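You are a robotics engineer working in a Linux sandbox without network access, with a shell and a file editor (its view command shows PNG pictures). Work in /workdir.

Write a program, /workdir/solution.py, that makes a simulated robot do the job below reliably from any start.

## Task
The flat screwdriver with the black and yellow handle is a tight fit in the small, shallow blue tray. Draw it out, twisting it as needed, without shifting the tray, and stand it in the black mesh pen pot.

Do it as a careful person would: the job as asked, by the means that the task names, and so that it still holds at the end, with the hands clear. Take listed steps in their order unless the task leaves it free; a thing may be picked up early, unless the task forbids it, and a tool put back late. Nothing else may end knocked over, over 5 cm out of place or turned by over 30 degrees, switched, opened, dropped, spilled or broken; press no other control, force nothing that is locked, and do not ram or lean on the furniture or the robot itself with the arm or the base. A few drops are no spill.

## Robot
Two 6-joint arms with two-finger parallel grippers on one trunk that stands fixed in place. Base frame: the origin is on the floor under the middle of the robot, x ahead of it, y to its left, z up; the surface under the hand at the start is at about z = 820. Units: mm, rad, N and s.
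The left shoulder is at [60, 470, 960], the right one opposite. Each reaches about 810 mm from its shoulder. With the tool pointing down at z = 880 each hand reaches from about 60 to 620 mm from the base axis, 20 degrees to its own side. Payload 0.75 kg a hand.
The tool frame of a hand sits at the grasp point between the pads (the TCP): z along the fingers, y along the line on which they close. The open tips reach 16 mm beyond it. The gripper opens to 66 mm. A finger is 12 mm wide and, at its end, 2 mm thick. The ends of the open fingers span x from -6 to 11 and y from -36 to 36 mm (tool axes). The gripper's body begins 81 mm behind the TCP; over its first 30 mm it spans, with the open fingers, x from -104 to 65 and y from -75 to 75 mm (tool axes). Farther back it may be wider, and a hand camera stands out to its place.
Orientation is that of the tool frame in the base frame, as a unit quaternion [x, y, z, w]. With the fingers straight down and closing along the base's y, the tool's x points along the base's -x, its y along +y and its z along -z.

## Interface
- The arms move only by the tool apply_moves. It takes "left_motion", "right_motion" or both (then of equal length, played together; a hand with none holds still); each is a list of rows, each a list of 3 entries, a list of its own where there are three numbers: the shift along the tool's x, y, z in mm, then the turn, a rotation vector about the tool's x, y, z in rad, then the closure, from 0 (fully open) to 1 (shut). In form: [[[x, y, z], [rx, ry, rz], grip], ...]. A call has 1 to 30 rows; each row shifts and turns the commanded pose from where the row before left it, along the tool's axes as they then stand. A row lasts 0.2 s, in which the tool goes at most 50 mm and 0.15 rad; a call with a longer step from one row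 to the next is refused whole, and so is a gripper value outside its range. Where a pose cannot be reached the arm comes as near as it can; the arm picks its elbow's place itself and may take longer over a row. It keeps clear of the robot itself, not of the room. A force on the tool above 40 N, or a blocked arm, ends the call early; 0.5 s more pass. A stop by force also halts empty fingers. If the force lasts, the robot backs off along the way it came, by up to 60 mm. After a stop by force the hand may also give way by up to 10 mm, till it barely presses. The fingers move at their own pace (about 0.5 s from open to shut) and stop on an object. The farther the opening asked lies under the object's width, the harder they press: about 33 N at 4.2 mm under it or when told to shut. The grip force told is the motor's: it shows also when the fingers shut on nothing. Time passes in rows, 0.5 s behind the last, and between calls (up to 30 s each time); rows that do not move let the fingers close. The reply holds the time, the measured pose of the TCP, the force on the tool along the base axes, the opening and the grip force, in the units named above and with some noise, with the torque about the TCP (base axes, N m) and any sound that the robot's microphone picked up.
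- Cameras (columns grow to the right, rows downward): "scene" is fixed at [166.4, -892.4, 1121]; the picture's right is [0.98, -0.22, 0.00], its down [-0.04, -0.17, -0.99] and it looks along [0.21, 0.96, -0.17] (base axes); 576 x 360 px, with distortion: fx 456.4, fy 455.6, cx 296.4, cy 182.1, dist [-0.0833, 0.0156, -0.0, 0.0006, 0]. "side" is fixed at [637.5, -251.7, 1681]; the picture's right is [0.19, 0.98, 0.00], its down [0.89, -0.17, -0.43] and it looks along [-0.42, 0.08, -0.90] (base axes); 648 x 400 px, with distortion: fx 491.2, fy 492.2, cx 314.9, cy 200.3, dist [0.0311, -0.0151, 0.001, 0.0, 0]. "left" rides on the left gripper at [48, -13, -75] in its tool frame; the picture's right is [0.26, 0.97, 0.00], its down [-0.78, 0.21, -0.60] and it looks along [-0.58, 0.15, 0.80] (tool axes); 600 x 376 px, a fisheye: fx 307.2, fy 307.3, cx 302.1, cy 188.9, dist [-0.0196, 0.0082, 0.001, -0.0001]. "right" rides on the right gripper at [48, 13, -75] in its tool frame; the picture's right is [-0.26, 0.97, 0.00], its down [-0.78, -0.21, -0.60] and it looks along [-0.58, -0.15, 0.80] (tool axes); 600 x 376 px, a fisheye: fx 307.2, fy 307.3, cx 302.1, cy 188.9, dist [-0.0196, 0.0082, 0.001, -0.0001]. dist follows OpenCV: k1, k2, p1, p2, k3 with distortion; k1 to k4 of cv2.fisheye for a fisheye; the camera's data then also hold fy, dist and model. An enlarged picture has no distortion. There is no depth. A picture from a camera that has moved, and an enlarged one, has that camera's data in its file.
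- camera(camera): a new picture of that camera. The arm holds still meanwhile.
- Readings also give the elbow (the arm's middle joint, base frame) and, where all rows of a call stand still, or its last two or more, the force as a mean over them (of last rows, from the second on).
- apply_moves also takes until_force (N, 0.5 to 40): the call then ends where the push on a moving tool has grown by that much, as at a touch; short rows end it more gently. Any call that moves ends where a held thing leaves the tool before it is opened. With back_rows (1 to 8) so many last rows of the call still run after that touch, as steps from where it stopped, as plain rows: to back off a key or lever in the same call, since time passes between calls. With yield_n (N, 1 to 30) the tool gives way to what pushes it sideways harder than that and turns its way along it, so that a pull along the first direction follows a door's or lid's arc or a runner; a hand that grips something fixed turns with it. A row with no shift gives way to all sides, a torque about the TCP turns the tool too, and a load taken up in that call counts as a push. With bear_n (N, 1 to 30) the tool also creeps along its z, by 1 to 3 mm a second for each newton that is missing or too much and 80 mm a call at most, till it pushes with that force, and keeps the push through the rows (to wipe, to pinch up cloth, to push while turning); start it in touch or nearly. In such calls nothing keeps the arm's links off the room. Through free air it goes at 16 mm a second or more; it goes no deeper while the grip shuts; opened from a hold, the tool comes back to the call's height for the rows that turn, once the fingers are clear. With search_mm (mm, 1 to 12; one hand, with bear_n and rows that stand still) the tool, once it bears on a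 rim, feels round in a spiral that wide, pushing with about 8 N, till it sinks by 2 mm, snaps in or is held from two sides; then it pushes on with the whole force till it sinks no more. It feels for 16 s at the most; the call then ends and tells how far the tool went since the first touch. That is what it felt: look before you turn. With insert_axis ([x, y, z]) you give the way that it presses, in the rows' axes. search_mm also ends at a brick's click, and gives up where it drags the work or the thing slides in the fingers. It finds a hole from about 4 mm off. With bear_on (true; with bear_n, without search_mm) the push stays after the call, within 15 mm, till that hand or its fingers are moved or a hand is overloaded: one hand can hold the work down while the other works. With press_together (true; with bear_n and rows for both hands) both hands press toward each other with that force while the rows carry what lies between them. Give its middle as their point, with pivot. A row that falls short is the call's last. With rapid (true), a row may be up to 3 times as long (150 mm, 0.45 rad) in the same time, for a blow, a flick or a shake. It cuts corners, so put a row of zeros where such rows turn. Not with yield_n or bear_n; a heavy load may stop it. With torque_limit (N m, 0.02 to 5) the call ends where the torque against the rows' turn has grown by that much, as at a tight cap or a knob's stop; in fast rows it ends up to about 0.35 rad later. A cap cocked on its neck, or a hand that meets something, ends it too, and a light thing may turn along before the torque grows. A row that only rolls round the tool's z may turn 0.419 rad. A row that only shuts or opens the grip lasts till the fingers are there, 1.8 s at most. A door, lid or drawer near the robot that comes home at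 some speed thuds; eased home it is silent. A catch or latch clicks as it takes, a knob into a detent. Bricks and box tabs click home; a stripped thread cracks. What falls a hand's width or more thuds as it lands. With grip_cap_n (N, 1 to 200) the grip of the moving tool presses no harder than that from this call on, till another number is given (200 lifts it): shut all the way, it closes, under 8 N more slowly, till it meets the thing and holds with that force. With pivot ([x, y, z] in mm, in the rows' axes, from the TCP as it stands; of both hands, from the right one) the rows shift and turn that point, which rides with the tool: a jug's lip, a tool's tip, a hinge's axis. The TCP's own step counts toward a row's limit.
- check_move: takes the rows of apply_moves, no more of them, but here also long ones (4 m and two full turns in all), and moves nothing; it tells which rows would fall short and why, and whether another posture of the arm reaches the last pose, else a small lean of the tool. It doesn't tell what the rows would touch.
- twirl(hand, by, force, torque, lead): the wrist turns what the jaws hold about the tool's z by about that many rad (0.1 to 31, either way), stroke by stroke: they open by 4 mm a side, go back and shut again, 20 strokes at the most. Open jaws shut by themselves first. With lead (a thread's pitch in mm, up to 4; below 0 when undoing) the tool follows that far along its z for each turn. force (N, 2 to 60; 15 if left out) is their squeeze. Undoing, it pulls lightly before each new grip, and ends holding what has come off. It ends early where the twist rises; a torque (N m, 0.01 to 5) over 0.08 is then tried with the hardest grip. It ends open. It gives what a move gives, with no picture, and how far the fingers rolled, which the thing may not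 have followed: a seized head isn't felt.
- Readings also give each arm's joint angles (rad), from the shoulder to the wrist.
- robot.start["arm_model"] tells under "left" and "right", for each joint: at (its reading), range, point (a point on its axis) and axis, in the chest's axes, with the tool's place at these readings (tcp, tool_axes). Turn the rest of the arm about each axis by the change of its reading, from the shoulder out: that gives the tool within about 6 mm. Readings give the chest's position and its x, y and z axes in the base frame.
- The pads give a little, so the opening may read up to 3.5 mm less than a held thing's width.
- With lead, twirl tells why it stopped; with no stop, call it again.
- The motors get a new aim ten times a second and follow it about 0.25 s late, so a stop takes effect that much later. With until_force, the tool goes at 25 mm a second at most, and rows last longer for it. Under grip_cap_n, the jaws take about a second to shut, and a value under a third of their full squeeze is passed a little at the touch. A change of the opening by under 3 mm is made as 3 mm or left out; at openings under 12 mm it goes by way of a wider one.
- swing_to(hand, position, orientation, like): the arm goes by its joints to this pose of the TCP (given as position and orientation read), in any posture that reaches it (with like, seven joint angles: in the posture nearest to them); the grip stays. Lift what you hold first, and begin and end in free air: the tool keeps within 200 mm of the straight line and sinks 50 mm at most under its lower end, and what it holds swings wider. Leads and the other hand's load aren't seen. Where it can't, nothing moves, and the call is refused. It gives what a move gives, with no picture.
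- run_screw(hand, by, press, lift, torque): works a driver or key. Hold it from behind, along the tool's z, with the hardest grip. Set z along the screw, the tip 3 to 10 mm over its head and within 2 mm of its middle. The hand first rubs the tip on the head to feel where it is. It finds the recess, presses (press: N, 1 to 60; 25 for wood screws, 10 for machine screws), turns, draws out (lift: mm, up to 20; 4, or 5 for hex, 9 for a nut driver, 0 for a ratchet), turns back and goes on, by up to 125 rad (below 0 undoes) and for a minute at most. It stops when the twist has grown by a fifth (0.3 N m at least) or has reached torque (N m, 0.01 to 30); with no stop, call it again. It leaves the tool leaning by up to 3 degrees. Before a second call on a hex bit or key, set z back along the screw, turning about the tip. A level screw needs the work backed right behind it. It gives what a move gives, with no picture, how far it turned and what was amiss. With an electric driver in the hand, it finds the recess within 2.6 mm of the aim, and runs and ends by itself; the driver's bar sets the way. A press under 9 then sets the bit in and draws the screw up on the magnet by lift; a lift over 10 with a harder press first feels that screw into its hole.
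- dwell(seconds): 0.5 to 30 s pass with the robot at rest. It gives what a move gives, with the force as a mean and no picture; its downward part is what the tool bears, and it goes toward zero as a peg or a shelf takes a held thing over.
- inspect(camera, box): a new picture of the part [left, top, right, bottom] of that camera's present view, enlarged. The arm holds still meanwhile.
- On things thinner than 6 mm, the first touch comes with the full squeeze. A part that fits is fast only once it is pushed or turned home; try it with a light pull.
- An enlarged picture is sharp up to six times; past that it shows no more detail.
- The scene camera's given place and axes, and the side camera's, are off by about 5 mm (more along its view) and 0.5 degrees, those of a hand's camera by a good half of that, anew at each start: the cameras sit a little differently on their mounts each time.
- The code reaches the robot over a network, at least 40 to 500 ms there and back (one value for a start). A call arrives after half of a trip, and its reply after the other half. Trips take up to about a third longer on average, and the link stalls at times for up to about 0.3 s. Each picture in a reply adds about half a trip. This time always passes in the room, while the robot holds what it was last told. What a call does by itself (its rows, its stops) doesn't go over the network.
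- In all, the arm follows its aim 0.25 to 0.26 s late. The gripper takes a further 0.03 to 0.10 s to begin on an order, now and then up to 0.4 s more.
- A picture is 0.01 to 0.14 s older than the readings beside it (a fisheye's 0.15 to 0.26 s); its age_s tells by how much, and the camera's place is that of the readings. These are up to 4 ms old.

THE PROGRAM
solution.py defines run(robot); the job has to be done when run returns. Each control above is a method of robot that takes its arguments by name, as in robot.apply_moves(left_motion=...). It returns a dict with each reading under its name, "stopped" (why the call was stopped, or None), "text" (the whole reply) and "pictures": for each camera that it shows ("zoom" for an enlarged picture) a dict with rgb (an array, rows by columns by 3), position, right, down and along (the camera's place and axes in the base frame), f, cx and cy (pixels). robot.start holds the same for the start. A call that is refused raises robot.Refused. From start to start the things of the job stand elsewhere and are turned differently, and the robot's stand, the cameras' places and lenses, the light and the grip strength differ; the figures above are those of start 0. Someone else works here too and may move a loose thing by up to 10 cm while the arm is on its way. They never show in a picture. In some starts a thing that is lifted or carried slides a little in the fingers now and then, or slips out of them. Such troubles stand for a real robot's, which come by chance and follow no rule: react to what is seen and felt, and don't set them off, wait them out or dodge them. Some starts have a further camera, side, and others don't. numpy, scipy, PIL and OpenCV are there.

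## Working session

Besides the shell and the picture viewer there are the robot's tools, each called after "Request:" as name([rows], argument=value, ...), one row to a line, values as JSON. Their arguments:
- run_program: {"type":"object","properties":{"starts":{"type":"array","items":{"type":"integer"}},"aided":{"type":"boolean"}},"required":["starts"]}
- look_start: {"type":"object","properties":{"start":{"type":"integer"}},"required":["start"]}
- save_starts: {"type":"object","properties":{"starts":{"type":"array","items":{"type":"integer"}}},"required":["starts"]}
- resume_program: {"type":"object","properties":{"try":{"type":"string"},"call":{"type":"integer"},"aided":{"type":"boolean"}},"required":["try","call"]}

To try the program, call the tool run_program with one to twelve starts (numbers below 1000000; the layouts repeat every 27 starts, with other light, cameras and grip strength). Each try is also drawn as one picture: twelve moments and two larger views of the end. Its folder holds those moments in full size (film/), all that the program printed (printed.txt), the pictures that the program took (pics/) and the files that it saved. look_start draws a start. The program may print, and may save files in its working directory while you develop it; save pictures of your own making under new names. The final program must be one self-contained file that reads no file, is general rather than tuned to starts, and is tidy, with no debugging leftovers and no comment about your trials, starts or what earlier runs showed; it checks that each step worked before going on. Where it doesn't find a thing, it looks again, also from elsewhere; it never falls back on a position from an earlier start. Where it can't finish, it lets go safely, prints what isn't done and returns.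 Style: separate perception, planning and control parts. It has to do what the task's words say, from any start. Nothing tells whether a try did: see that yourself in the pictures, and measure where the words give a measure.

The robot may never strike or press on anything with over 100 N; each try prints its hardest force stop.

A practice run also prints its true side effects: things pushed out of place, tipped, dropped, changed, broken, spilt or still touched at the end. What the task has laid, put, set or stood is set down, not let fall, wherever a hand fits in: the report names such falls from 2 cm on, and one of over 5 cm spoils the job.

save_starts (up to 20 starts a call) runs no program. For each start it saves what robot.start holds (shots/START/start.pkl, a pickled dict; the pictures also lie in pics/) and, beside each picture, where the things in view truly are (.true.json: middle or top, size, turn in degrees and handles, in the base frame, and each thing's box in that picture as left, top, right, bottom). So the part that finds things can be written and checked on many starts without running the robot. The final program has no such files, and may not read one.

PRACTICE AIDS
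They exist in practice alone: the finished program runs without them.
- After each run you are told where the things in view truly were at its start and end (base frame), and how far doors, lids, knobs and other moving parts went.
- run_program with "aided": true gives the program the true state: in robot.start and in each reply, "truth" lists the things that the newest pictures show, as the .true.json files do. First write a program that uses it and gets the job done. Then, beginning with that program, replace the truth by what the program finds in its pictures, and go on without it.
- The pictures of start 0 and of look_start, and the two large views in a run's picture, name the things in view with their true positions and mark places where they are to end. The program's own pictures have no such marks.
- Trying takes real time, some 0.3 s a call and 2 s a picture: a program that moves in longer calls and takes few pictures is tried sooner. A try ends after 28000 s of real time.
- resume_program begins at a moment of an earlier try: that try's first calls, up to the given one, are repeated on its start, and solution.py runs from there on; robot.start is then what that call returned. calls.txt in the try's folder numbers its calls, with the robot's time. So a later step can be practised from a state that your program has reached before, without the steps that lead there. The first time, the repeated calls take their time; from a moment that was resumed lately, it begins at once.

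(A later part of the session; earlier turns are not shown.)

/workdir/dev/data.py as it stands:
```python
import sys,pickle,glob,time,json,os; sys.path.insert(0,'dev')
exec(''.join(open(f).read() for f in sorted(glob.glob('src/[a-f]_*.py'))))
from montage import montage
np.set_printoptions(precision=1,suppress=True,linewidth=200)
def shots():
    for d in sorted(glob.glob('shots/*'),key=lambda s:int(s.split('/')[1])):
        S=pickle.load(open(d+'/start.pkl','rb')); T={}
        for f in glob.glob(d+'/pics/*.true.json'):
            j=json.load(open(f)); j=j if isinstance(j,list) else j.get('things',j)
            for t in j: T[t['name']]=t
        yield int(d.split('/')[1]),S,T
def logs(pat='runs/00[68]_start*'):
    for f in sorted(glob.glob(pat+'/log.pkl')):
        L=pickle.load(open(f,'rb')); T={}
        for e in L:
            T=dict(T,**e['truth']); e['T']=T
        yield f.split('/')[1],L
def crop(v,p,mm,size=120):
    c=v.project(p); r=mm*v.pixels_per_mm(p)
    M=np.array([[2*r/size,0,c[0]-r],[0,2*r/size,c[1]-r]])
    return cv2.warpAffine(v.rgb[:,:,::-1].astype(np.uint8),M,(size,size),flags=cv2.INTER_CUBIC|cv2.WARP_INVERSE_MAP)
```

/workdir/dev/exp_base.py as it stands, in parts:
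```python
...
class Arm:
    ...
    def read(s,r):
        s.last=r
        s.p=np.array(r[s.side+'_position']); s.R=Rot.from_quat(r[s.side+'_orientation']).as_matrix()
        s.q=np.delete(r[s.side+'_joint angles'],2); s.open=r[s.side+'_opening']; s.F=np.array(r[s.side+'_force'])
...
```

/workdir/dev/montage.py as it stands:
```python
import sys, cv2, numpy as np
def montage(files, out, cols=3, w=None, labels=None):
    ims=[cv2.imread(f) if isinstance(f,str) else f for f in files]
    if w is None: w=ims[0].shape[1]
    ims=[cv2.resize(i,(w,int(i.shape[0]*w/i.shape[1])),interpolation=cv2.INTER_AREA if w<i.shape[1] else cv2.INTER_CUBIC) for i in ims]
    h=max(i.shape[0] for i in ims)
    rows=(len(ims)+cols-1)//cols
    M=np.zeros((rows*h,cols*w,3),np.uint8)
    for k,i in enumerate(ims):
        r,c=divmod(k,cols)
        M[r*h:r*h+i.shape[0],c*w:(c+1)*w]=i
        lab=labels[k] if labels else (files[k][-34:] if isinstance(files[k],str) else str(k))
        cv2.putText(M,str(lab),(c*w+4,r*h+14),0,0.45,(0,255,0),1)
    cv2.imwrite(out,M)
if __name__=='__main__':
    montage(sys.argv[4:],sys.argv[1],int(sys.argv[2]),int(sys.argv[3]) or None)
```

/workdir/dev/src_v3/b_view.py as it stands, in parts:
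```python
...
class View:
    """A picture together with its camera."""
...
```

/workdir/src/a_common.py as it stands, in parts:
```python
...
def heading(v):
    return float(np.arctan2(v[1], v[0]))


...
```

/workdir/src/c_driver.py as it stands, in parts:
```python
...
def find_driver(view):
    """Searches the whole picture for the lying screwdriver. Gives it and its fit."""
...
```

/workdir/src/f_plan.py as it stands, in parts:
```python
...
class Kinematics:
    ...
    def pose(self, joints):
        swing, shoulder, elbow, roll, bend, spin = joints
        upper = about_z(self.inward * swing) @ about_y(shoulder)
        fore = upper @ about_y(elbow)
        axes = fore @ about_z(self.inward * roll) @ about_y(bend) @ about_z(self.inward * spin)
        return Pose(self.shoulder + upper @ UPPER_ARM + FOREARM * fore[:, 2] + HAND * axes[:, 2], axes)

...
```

View /tmp/ends.png

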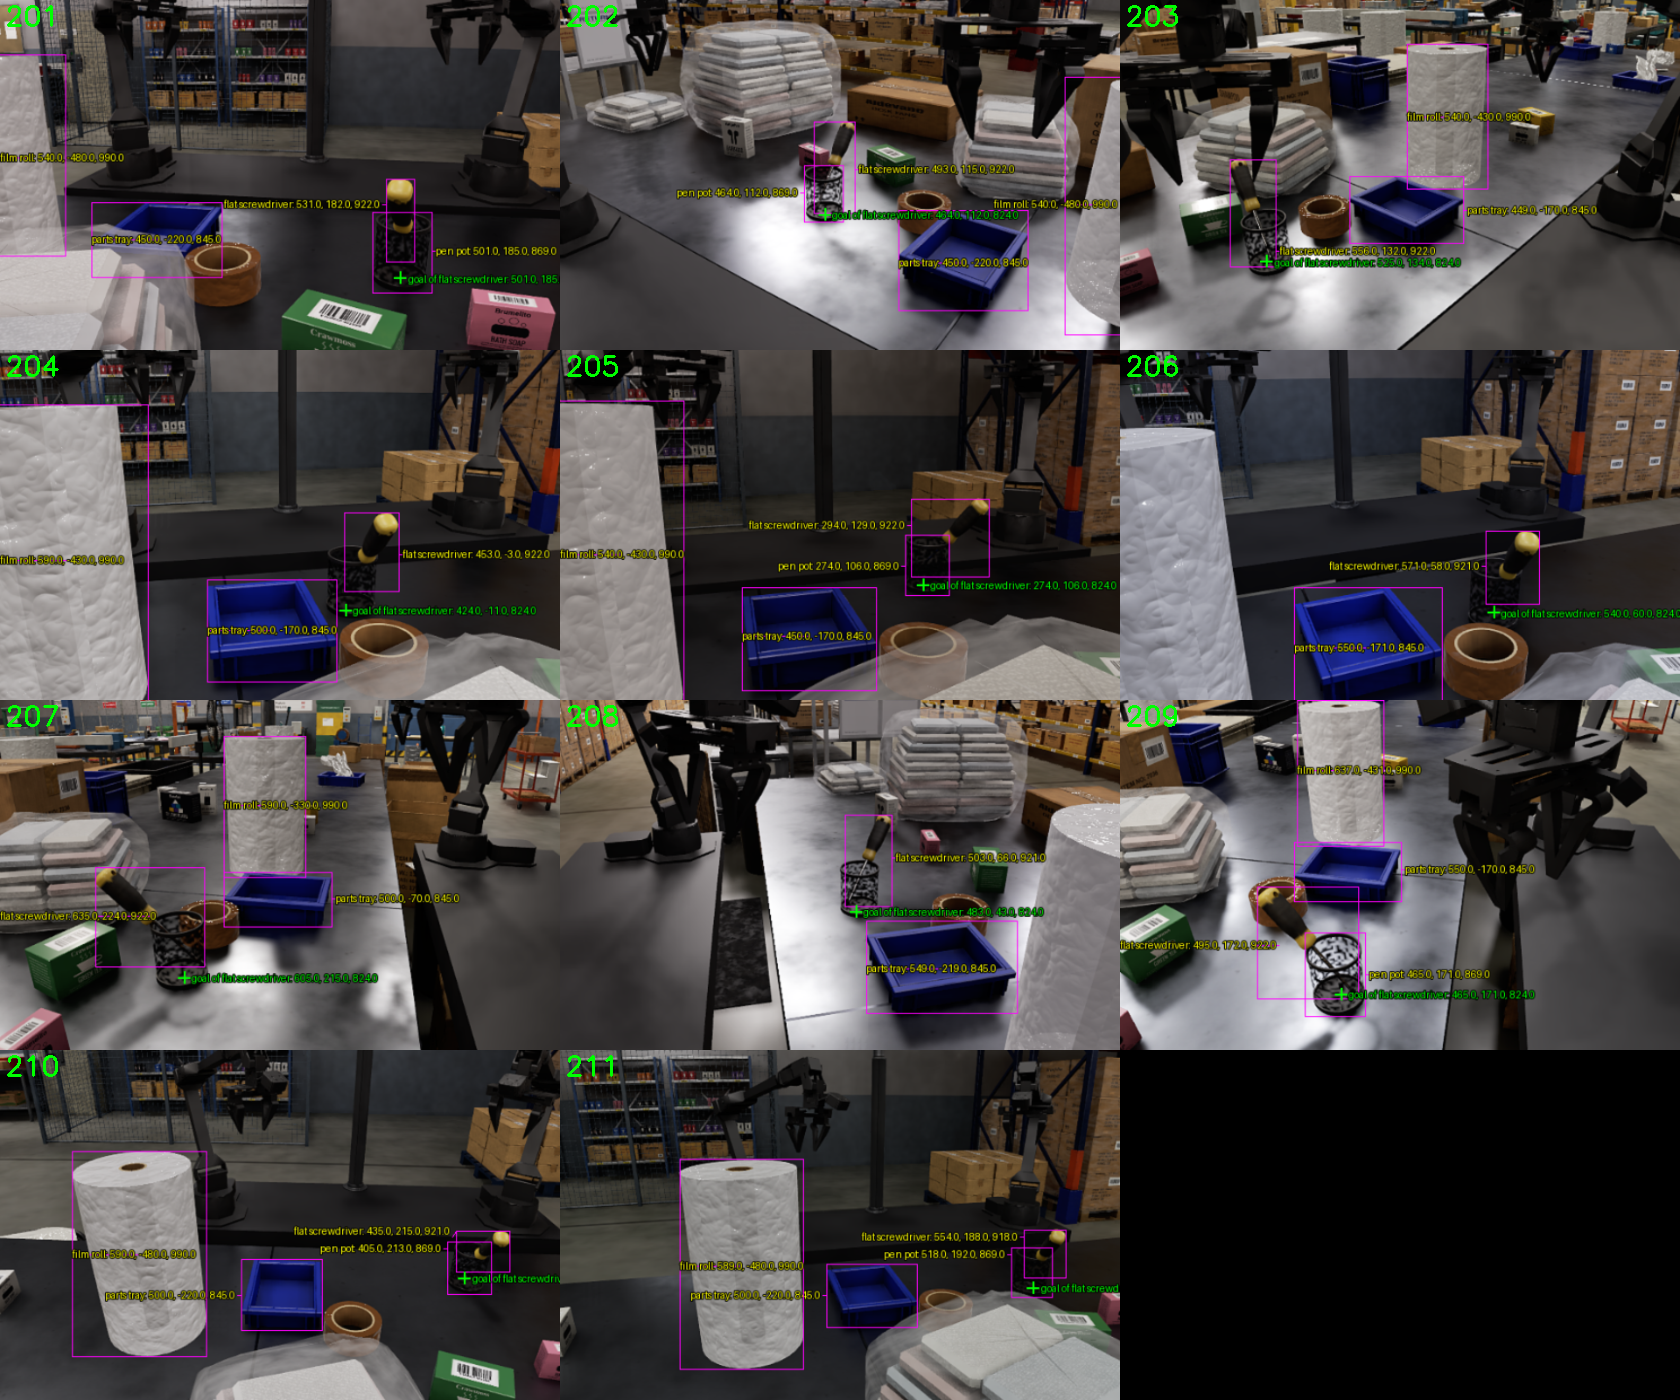

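```bash
cd /workdir && A=runs/025_start201/pics; B=runs/025_start209/pics; C=runs/025_start211/pics; python3 dev/montage.py /tmp/m1.png 4 470 $A/096_left.png $A/099_left.png $A/103_left.png $A/126_left.png $B/090_left.png $B/093_left.png $B/097_left.png $B/119_left.png $C/088_left.png $C/092_left.png $C/095_left.png $C/117_left.png; cat > /tmp/t.py <<'EOF'
exec(open('dev/data.py').read())
def load(p):
    j=json.load(open(p+'.json')); j['rgb']=cv2.imread(p+'.png')[:,:,::-1]; return View(j)
for run,names in (('201','089 092 096 099 103 126 130'),('209','090 093 097 119 123'),('211','085 088 092 095 117 121'),('210','095 129 133')):
  for n in names.split():
    v=load(f'runs/025_start{run}/pics/{n}_left'); d,f=find_driver(v)
    print(run,n,'cam',v.pose.position,None if d is None else (d.middle,np.degrees([heading(d.axis)])),round(f,2))
EOF
python3 /tmp/t.py
```

```text
201 089 cam [ 152.9  -35.3 1007.5] (array([303.6,  32.5, 839.2]), array([12.5])) 0.85
201 092 cam [ 193.    -6.  1041.1] (array([303.6,  31.7, 838.3]), array([11.2])) 0.88
201 096 cam [ 196.6   -6.2 1053.5] (array([303. ,  31.3, 838.8]), array([11.1])) 0.88
201 099 cam [219.6  -1.  984.6] (array([306.6,  28.6, 838.3]), array([11.5])) 0.89
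201 103 cam [243.2   0.9 941.7] None 0.0
201 126 cam [ 112.6  -69.2 1043.2] (array([238.7, -21.6, 838.6]), array([12.5])) 0.88
201 130 cam [ 130.5  -60.6 1050.3] (array([237.3, -22.4, 840.9]), array([12.2])) 0.88
209 090 cam [ 241.7    1.7 1021.3] (array([391.9,  27.3, 842.1]), array([-0.1])) 0.89
209 093 cam [ 273.6   15.9 1042.8] (array([392.8,  27.8, 842.3]), array([-0.3])) 0.88
209 097 cam [304.7  18.4 973.9] None 0.0
209 119 cam [ 180.7  -52.  1025. ] (array([339.2, -52.3, 841.6]), array([-1.8])) 0.89
209 123 cam [ 192.2  -57.3 1024. ] (array([338.6, -52.1, 842.4]), array([-1.8])) 0.88
211 085 cam [ 247.8  -34.7 1020.8] (array([372.1,  20.1, 838.3]), array([15.9])) 0.89
211 088 cam [ 276.6  -19.7 1046. ] (array([374.9,  18.2, 842.2]), array([15.4])) 0.89
211 092 cam [303.  -16.3 982.5] (array([379.2,  19.6, 842. ]), array([16.])) 0.88
211 095 cam [326.6  -8.  942. ] None 0.0
211 117 cam [ 230.4   55.  1043.4] (array([334.1, 100.3, 840.8]), array([14.1])) 0.9
211 121 cam [ 238.2   61.6 1045.4] (array([334.9,  99.6, 842. ]), array([14.])) 0.91
210 095 cam [351.2  -8.1 939.8] (array([425. ,   1.1, 842. ]), array([-2.2])) 0.88
210 129 cam [ 302.3   -1.7 1030.3] (array([418.6,  -5.1, 845.8]), array([-1.])) 0.89
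210 133 cam [ 294.3  -13.3 1042.5] (array([418.8,  -5.5, 846.5]), array([-0.7])) 0.89
```

View /tmp/m1.png

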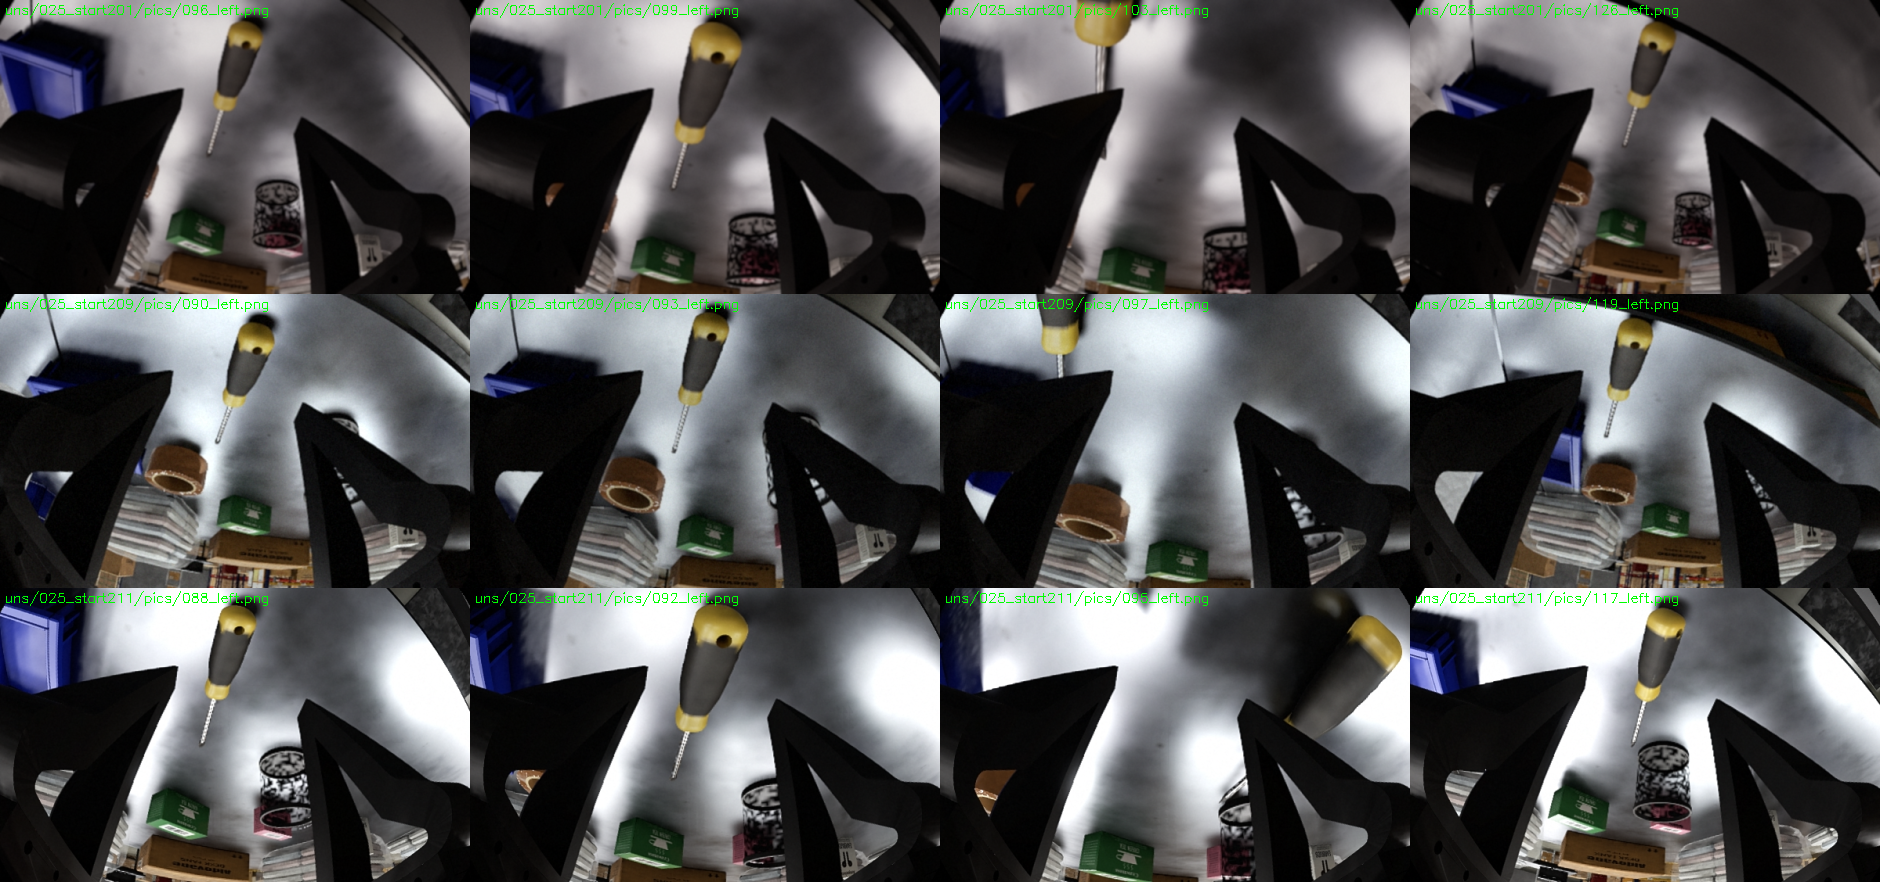

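Request:
run_program(starts=[212,213,214,215,216,217,218,219,220,221,222,224])

```text
start 212: the program ran to its end; ended at 107 s after 66 calls; force stops 0; side effects: none; picture: runs/026_start212/film.png
truly, at the start (base frame, mm): flat screwdriver middle [443.0, -167.0, 880.0], turned 35.0 degrees; desk pen pot top [351.0, 89.0, 824.0], turned 96.0 degrees; parts tray middle [450.0, -170.0, 845.0], turned 0.0 degrees; pen pot middle [351.0, 89.0, 869.0], turned 96.0 degrees; soap box middle [500.0, -810.0, 850.0], turned 5.0 degrees; tape roll middle [560.0, -30.0, 844.0], turned 0.0 degrees; tea box middle [530.0, -950.0, 855.0], turned -20.0 degrees; film roll middle [540.0, -431.0, 990.0], turned 1.0 degrees; tea box middle [720.0, 150.0, 855.0], turned 70.0 degrees; soap box middle [650.0, 350.0, 850.0], turned 80.0 degrees
truly, at the end (base frame, mm): flat screwdriver middle [370.0, 110.0, 921.0], turned -128.0 degrees; desk pen pot top [350.0, 88.0, 824.0], turned 96.0 degrees; parts tray middle [450.0, -170.0, 845.0], turned 0.0 degrees; film roll middle [540.0, -431.0, 990.0], turned 1.0 degrees; pen pot middle [350.0, 88.0, 869.0], turned 96.0 degrees
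Done: the screwdriver stands in the pen pot.

start 213: the program ran to its end; ended at 97 s after 70 calls; force stops 0; side effects: none; picture: runs/026_start213/film.png
truly, at the start (base frame, mm): flat screwdriver middle [443.0, -217.0, 880.0], turned 35.0 degrees; desk pen pot top [409.0, 51.0, 824.0], turned -59.0 degrees; parts tray middle [450.0, -220.0, 845.0], turned 0.0 degrees; pen pot middle [409.0, 51.0, 869.0], turned -59.0 degrees; film roll middle [540.0, -480.0, 990.0], turned 0.0 degrees; tape roll middle [560.0, -80.0, 844.0], turned 0.0 degrees; tea box middle [720.0, 100.0, 855.0], turned 70.0 degrees; soap box middle [650.0, 300.0, 850.0], turned 80.0 degrees
truly, at the end (base frame, mm): flat screwdriver middle [427.0, 73.0, 921.0], turned -136.0 degrees; desk pen pot top [407.0, 50.0, 824.0], turned -60.0 degrees; parts tray middle [450.0, -219.0, 845.0], turned 0.0 degrees; film roll middle [540.0, -480.0, 990.0], turned 0.0 degrees; pen pot middle [407.0, 50.0, 869.0], turned -60.0 degrees
Done: the screwdriver stands in the pen pot.

start 214: the program ran to its end; ended at 102 s after 83 calls; force stops 0; side effects: none; picture: runs/026_start214/film.png
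truly, at the start (base frame, mm): flat screwdriver middle [443.0, -167.0, 880.0], turned 35.0 degrees; desk pen pot top [350.0, 80.0, 824.0], turned -69.0 degrees; parts tray middle [450.0, -170.0, 845.0], turned 0.0 degrees; pen pot middle [350.0, 80.0, 869.0], turned -69.0 degrees; film roll middle [540.0, -430.0, 990.0], turned 0.0 degrees; tape roll middle [560.0, -30.0, 844.0], turned 0.0 degrees
truly, at the end (base frame, mm): flat screwdriver middle [368.0, 103.0, 922.0], turned -144.0 degrees; desk pen pot top [348.0, 79.0, 824.0], turned -69.0 degrees; parts tray middle [450.0, -171.0, 845.0], turned 0.0 degrees; film roll middle [540.0, -430.0, 990.0], turned 0.0 degrees; pen pot middle [348.0, 79.0, 869.0], turned -69.0 degrees
Done: the screwdriver stands in the pen pot.

start 215: the program ran to its end; ended at 97 s after 75 calls; force stops 0; side effects: none; picture: runs/026_start215/film.png
truly, at the start (base frame, mm): flat screwdriver middle [443.0, -167.0, 880.0], turned 35.0 degrees; desk pen pot top [401.0, -9.0, 824.0], turned -63.0 degrees; parts tray middle [450.0, -170.0, 845.0], turned 0.0 degrees; pen pot middle [401.0, -9.0, 869.0], turned -63.0 degrees; film roll middle [540.0, -430.0, 990.0], turned 0.0 degrees; tape roll middle [560.0, -30.0, 844.0], turned 0.0 degrees
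truly, at the end (base frame, mm): flat screwdriver middle [428.0, 4.0, 922.0], turned -138.0 degrees; desk pen pot top [400.0, -10.0, 824.0], turned -63.0 degrees; parts tray middle [450.0, -170.0, 845.0], turned 0.0 degrees; film roll middle [540.0, -430.0, 990.0], turned 0.0 degrees
Done: the screwdriver stands in the pen pot.

start 216: the program ran to its end; ended at 91 s after 72 calls; force stops 0; side effects: none; picture: runs/026_start216/film.png
truly, at the start (base frame, mm): flat screwdriver middle [443.0, -217.0, 880.0], turned 35.0 degrees; desk pen pot top [380.0, -60.0, 824.0], turned 89.0 degrees; parts tray middle [450.0, -220.0, 845.0], turned 0.0 degrees; pen pot middle [380.0, -60.0, 869.0], turned 89.0 degrees; film roll middle [540.0, -480.0, 990.0], turned 0.0 degrees; tape roll middle [560.0, -80.0, 844.0], turned 0.0 degrees; tea box middle [720.0, 100.0, 855.0], turned 70.0 degrees; soap box middle [650.0, 300.0, 850.0], turned 80.0 degrees
truly, at the end (base frame, mm): flat screwdriver middle [407.0, -60.0, 922.0], turned 166.0 degrees; desk pen pot top [376.0, -58.0, 824.0], turned 90.0 degrees; parts tray middle [450.0, -220.0, 845.0], turned 0.0 degrees; film roll middle [540.0, -480.0, 990.0], turned 0.0 degrees; pen pot middle [376.0, -58.0, 869.0], turned 90.0 degrees
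Done: the screwdriver stands in the pen pot.

start 217: the program ran to its end; ended at 109 s after 67 calls; force stops 0; side effects: none; picture: runs/026_start217/film.png
truly, at the start (base frame, mm): flat screwdriver middle [443.0, -217.0, 880.0], turned 35.0 degrees; desk pen pot top [341.0, 37.0, 824.0], turned 38.0 degrees; parts tray middle [450.0, -220.0, 845.0], turned 0.0 degrees; pen pot middle [341.0, 37.0, 869.0], turned 38.0 degrees; tape roll middle [560.0, -80.0, 844.0], turned 0.0 degrees; film roll middle [540.0, -480.0, 990.0], turned 0.0 degrees; soap box middle [650.0, 300.0, 850.0], turned 80.0 degrees; tea box middle [720.0, 100.0, 855.0], turned 70.0 degrees
truly, at the end (base frame, mm): flat screwdriver middle [370.0, 40.0, 922.0], turned -162.0 degrees; desk pen pot top [339.0, 37.0, 824.0], turned 38.0 degrees; parts tray middle [449.0, -220.0, 845.0], turned 0.0 degrees; film roll middle [540.0, -480.0, 990.0], turned 0.0 degrees; pen pot middle [339.0, 37.0, 869.0], turned 38.0 degrees
Done: the screwdriver stands in the pen pot.

start 218: the program ran to its end; ended at 238 s after 164 calls; force stops 0; side effects: none; picture: runs/026_start218/film.png
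truly, at the start (base frame, mm): flat screwdriver middle [543.0, -117.0, 880.0], turned 35.0 degrees; desk pen pot top [562.0, 270.0, 824.0], turned -54.0 degrees; parts tray middle [550.0, -120.0, 845.0], turned 0.0 degrees; soap box middle [600.0, -760.0, 850.0], turned 5.0 degrees; pen pot middle [562.0, 270.0, 869.0], turned -54.0 degrees; tea box middle [630.0, -900.0, 855.0], turned -20.0 degrees; film roll middle [640.0, -380.0, 990.0], turned 0.0 degrees; tape roll middle [660.0, 20.0, 844.0], turned 0.0 degrees
truly, at the end (base frame, mm): flat screwdriver middle [590.0, 273.0, 922.0], turned -170.0 degrees; desk pen pot top [559.0, 271.0, 824.0], turned -54.0 degrees; parts tray middle [550.0, -120.0, 845.0], turned 0.0 degrees; film roll middle [640.0, -380.0, 990.0], turned 0.0 degrees
Setback: the screwdriver slipped out of the left hand.
Done: the screwdriver stands in the pen pot.

start 219: the program ran to its end; ended at 244 s after 135 calls; force stops 0; side effects: none; picture: runs/026_start219/film.png
truly, at the start (base frame, mm): flat screwdriver middle [493.0, -167.0, 880.0], turned 35.0 degrees; desk pen pot top [512.0, 119.0, 824.0], turned 123.0 degrees; parts tray middle [500.0, -170.0, 845.0], turned 0.0 degrees; pen pot middle [512.0, 119.0, 869.0], turned 123.0 degrees; soap box middle [550.0, -810.0, 850.0], turned 5.0 degrees; tape roll middle [610.0, -30.0, 844.0], turned 0.0 degrees; tea box middle [580.0, -950.0, 855.0], turned -20.0 degrees; film roll middle [590.0, -430.0, 990.0], turned 0.0 degrees
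truly, at the end (base frame, mm): flat screwdriver middle [542.0, 122.0, 922.0], turned -176.0 degrees; desk pen pot top [511.0, 119.0, 824.0], turned 123.0 degrees; parts tray middle [500.0, -170.0, 845.0], turned 0.0 degrees; film roll middle [590.0, -430.0, 990.0], turned 0.0 degrees
Done: the screwdriver stands in the pen pot.

start 220: the program ran to its end; ended at 97 s after 70 calls; force stops 0; side effects: none; picture: runs/026_start220/film.png
truly, at the start (base frame, mm): flat screwdriver middle [493.0, -217.0, 880.0], turned 35.0 degrees; desk pen pot top [362.0, 143.0, 824.0], turned 160.0 degrees; parts tray middle [500.0, -220.0, 845.0], turned 0.0 degrees; pen pot middle [362.0, 143.0, 869.0], turned 160.0 degrees; tape roll middle [610.0, -80.0, 844.0], turned 0.0 degrees; film roll middle [590.0, -480.0, 990.0], turned 0.0 degrees
truly, at the end (base frame, mm): flat screwdriver middle [382.0, 162.0, 922.0], turned -128.0 degrees; desk pen pot top [360.0, 141.0, 824.0], turned 160.0 degrees; parts tray middle [500.0, -220.0, 845.0], turned 0.0 degrees; pen pot middle [360.0, 141.0, 869.0], turned 160.0 degrees; film roll middle [590.0, -480.0, 990.0], turned 0.0 degrees
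Done: the screwdriver stands in the pen pot.

start 221: the program ran to its end; ended at 195 s after 133 calls; force stops 0; side effects: none; picture: runs/026_start221/film.png
truly, at the start (base frame, mm): flat screwdriver middle [493.0, -117.0, 880.0], turned 35.0 degrees; desk pen pot top [419.0, 321.0, 824.0], turned -135.0 degrees; parts tray middle [500.0, -120.0, 845.0], turned 0.0 degrees; soap box middle [550.0, -760.0, 850.0], turned 5.0 degrees; pen pot middle [419.0, 321.0, 869.0], turned -135.0 degrees; tea box middle [580.0, -900.0, 855.0], turned -20.0 degrees; film roll middle [590.0, -380.0, 990.0], turned 0.0 degrees
truly, at the end (base frame, mm): flat screwdriver middle [446.0, 323.0, 921.0], turned 179.0 degrees; desk pen pot top [416.0, 321.0, 824.0], turned -135.0 degrees; parts tray middle [500.0, -120.0, 845.0], turned 0.0 degrees; pen pot middle [416.0, 321.0, 869.0], turned -135.0 degrees; film roll middle [590.0, -380.0, 990.0], turned 0.0 degrees
Done: the screwdriver stands in the pen pot.

start 222: the program ran to its end; ended at 102 s after 78 calls; force stops 0; side effects: none; picture: runs/026_start222/film.png
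truly, at the start (base frame, mm): flat screwdriver middle [493.0, -217.0, 880.0], turned 35.0 degrees; desk pen pot top [362.0, 141.0, 824.0], turned 121.0 degrees; parts tray middle [500.0, -220.0, 845.0], turned 0.0 degrees; pen pot middle [362.0, 141.0, 869.0], turned 121.0 degrees; tape roll middle [610.0, -80.0, 844.0], turned 0.0 degrees; film roll middle [590.0, -480.0, 990.0], turned 0.0 degrees
truly, at the end (base frame, mm): flat screwdriver middle [376.0, 165.0, 922.0], turned -134.0 degrees; desk pen pot top [360.0, 139.0, 824.0], turned 121.0 degrees; parts tray middle [500.0, -220.0, 845.0], turned 0.0 degrees; pen pot middle [360.0, 139.0, 869.0], turned 121.0 degrees; film roll middle [590.0, -480.0, 990.0], turned 0.0 degrees
Done: the screwdriver stands in the pen pot.

start 224: the simulator could not run this start; take another
```

```bash
cd /workdir && md5sum solution.py runs/026_start222/solution.py dev/final_v4.py; python3 - <<'EOF'
import cv2,numpy as np,ast,re
tiles=[]
for n in range(212,223):
    im=cv2.imread(f'runs/026_start{n}/film.png'); h,w=im.shape[:2]
    t=cv2.resize(im[h-400:,:640],(560,350)); cv2.putText(t,str(n),(5,25),0,0.9,(0,255,0),2); tiles.append(t)
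tiles.append(np.zeros_like(tiles[0]))
cv2.imwrite('/tmp/ends.png',np.vstack([np.hstack(tiles[i:i+3]) for i in range(0,12,3)]))
src=open('solution.py').read(); tree=ast.parse(src)
names=[n.name for n in ast.walk(tree) if isinstance(n,(ast.FunctionDef,ast.ClassDef))]
names+=[t.id for n in tree.body if isinstance(n,ast.Assign) for x in n.targets for t in ast.walk(x) if isinstance(t,ast.Name)]
print('unused:',[n for n in names if len(re.findall(r'\b'+n+r'\b',src))<2 and not n.startswith('__')])
print([l for l in src.splitlines() if l.lstrip().startswith('#') or 'print(' in l])
EOF
grep -c -E "open\(|pickle|truth|INJECT|_wrap" solution.py; rm -rf __pycache__
```

```text
430515f7eb9adfd199de5081ea73f70b  solution.py
430515f7eb9adfd199de5081ea73f70b  runs/026_start222/solution.py
430515f7eb9adfd199de5081ea73f70b  dev/final_v4.py
unused: ['run']
["# A screwdriver that has fallen may also lie nearer, on the robot's base plate.", '# The screwdriver, by stations along its axis from the butt: a yellow cap, a black grip, a yellow collar, the blade.', '# The heights of cap and collar over the table when the blade rests on something.', "# The corners of a finger's outline as its hand camera sees it (tool axes, y from the pad's face).", '# ---------------------------------------------------------------- perception', '# ---------------------------------------------------------------- planning', "# In order of preference; those past pi take the handle from the blade's side.", '# The steps toward a grasp (tool axes), from each of which the hand camera shows the whole handle.', '# ---------------------------------------------------------------- control', '                print("Done: the screwdriver stands in the pen pot.")', '            print(f"Setback: {setback}.")', '    print("Not done: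 the screwdriver does not stand in the pen pot.")']
0
```

View /tmp/ends.png

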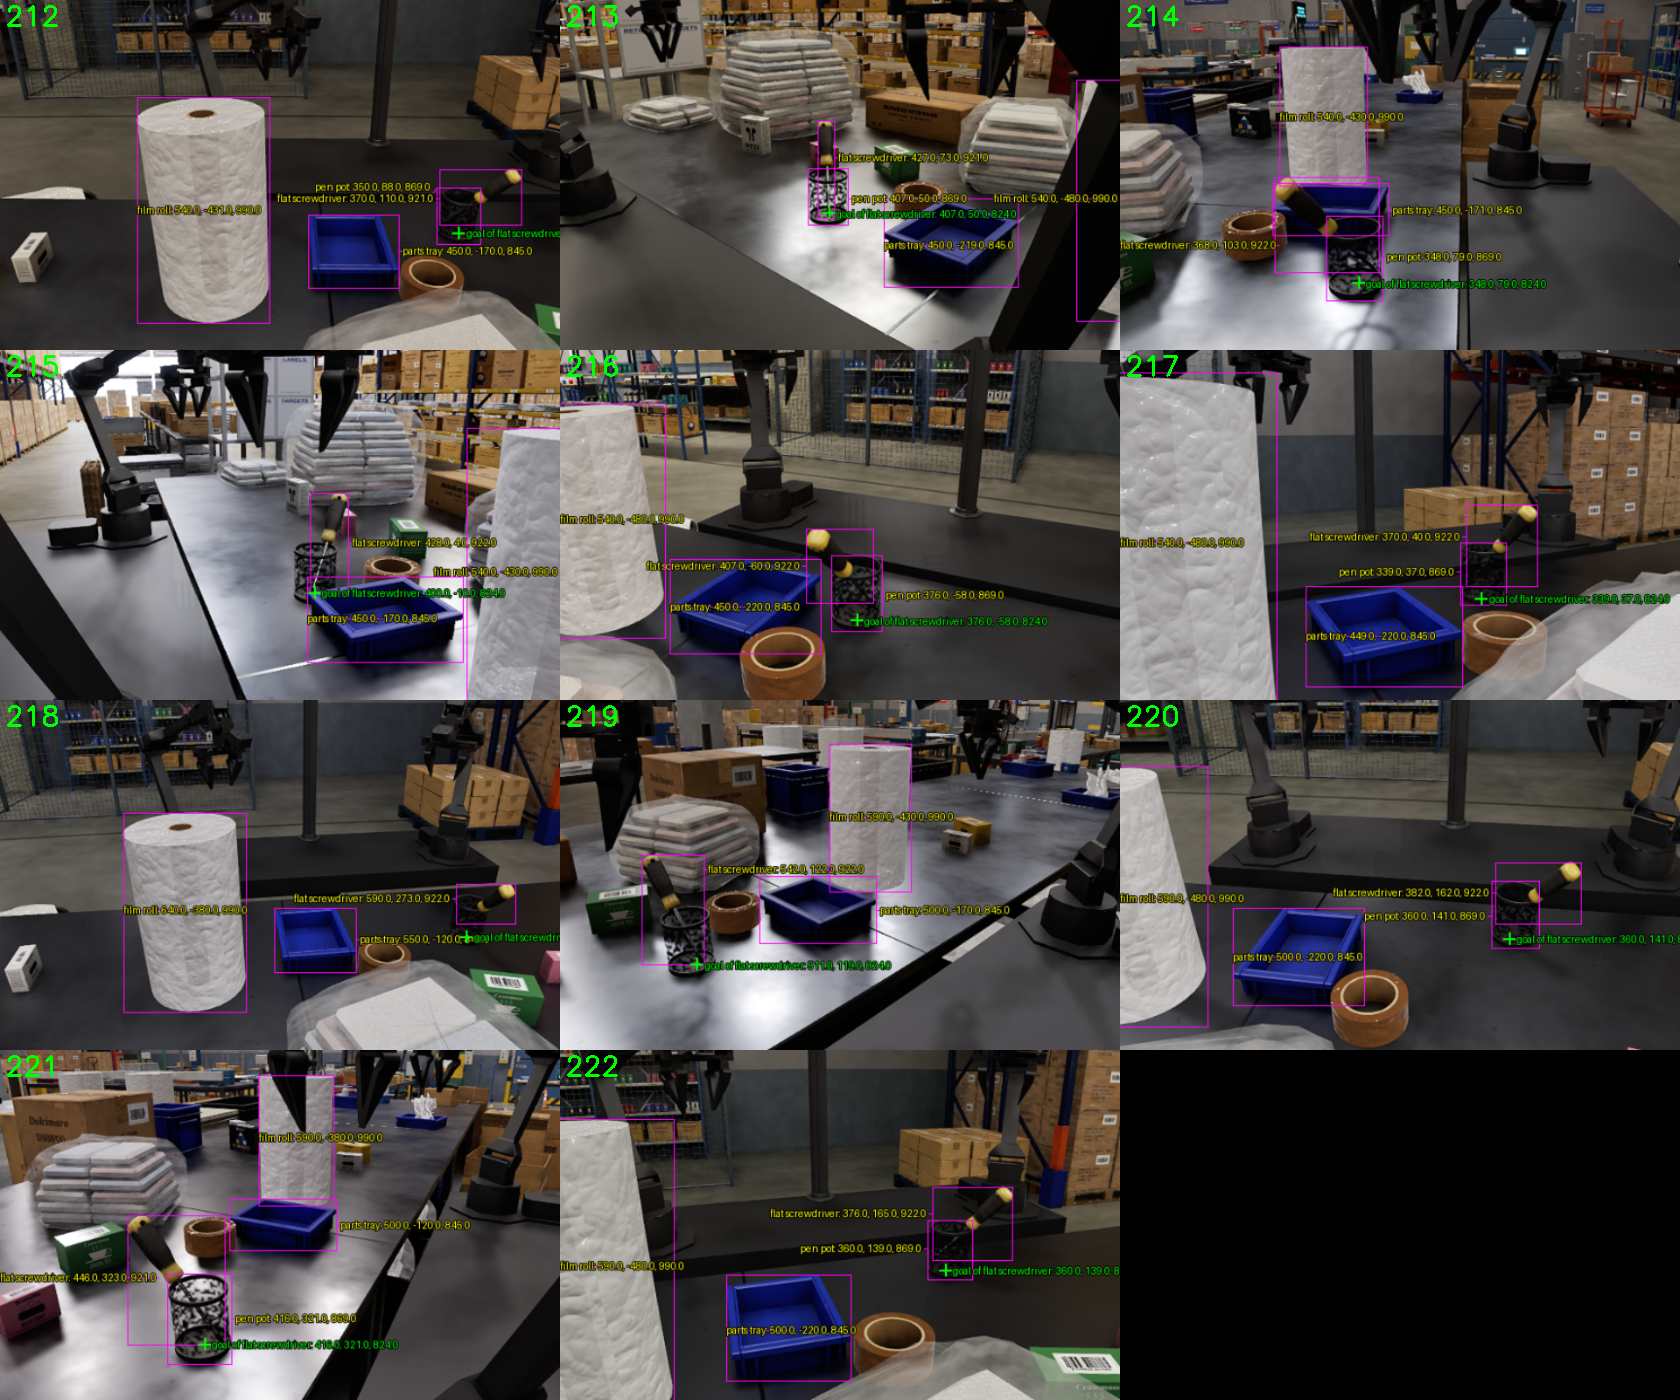

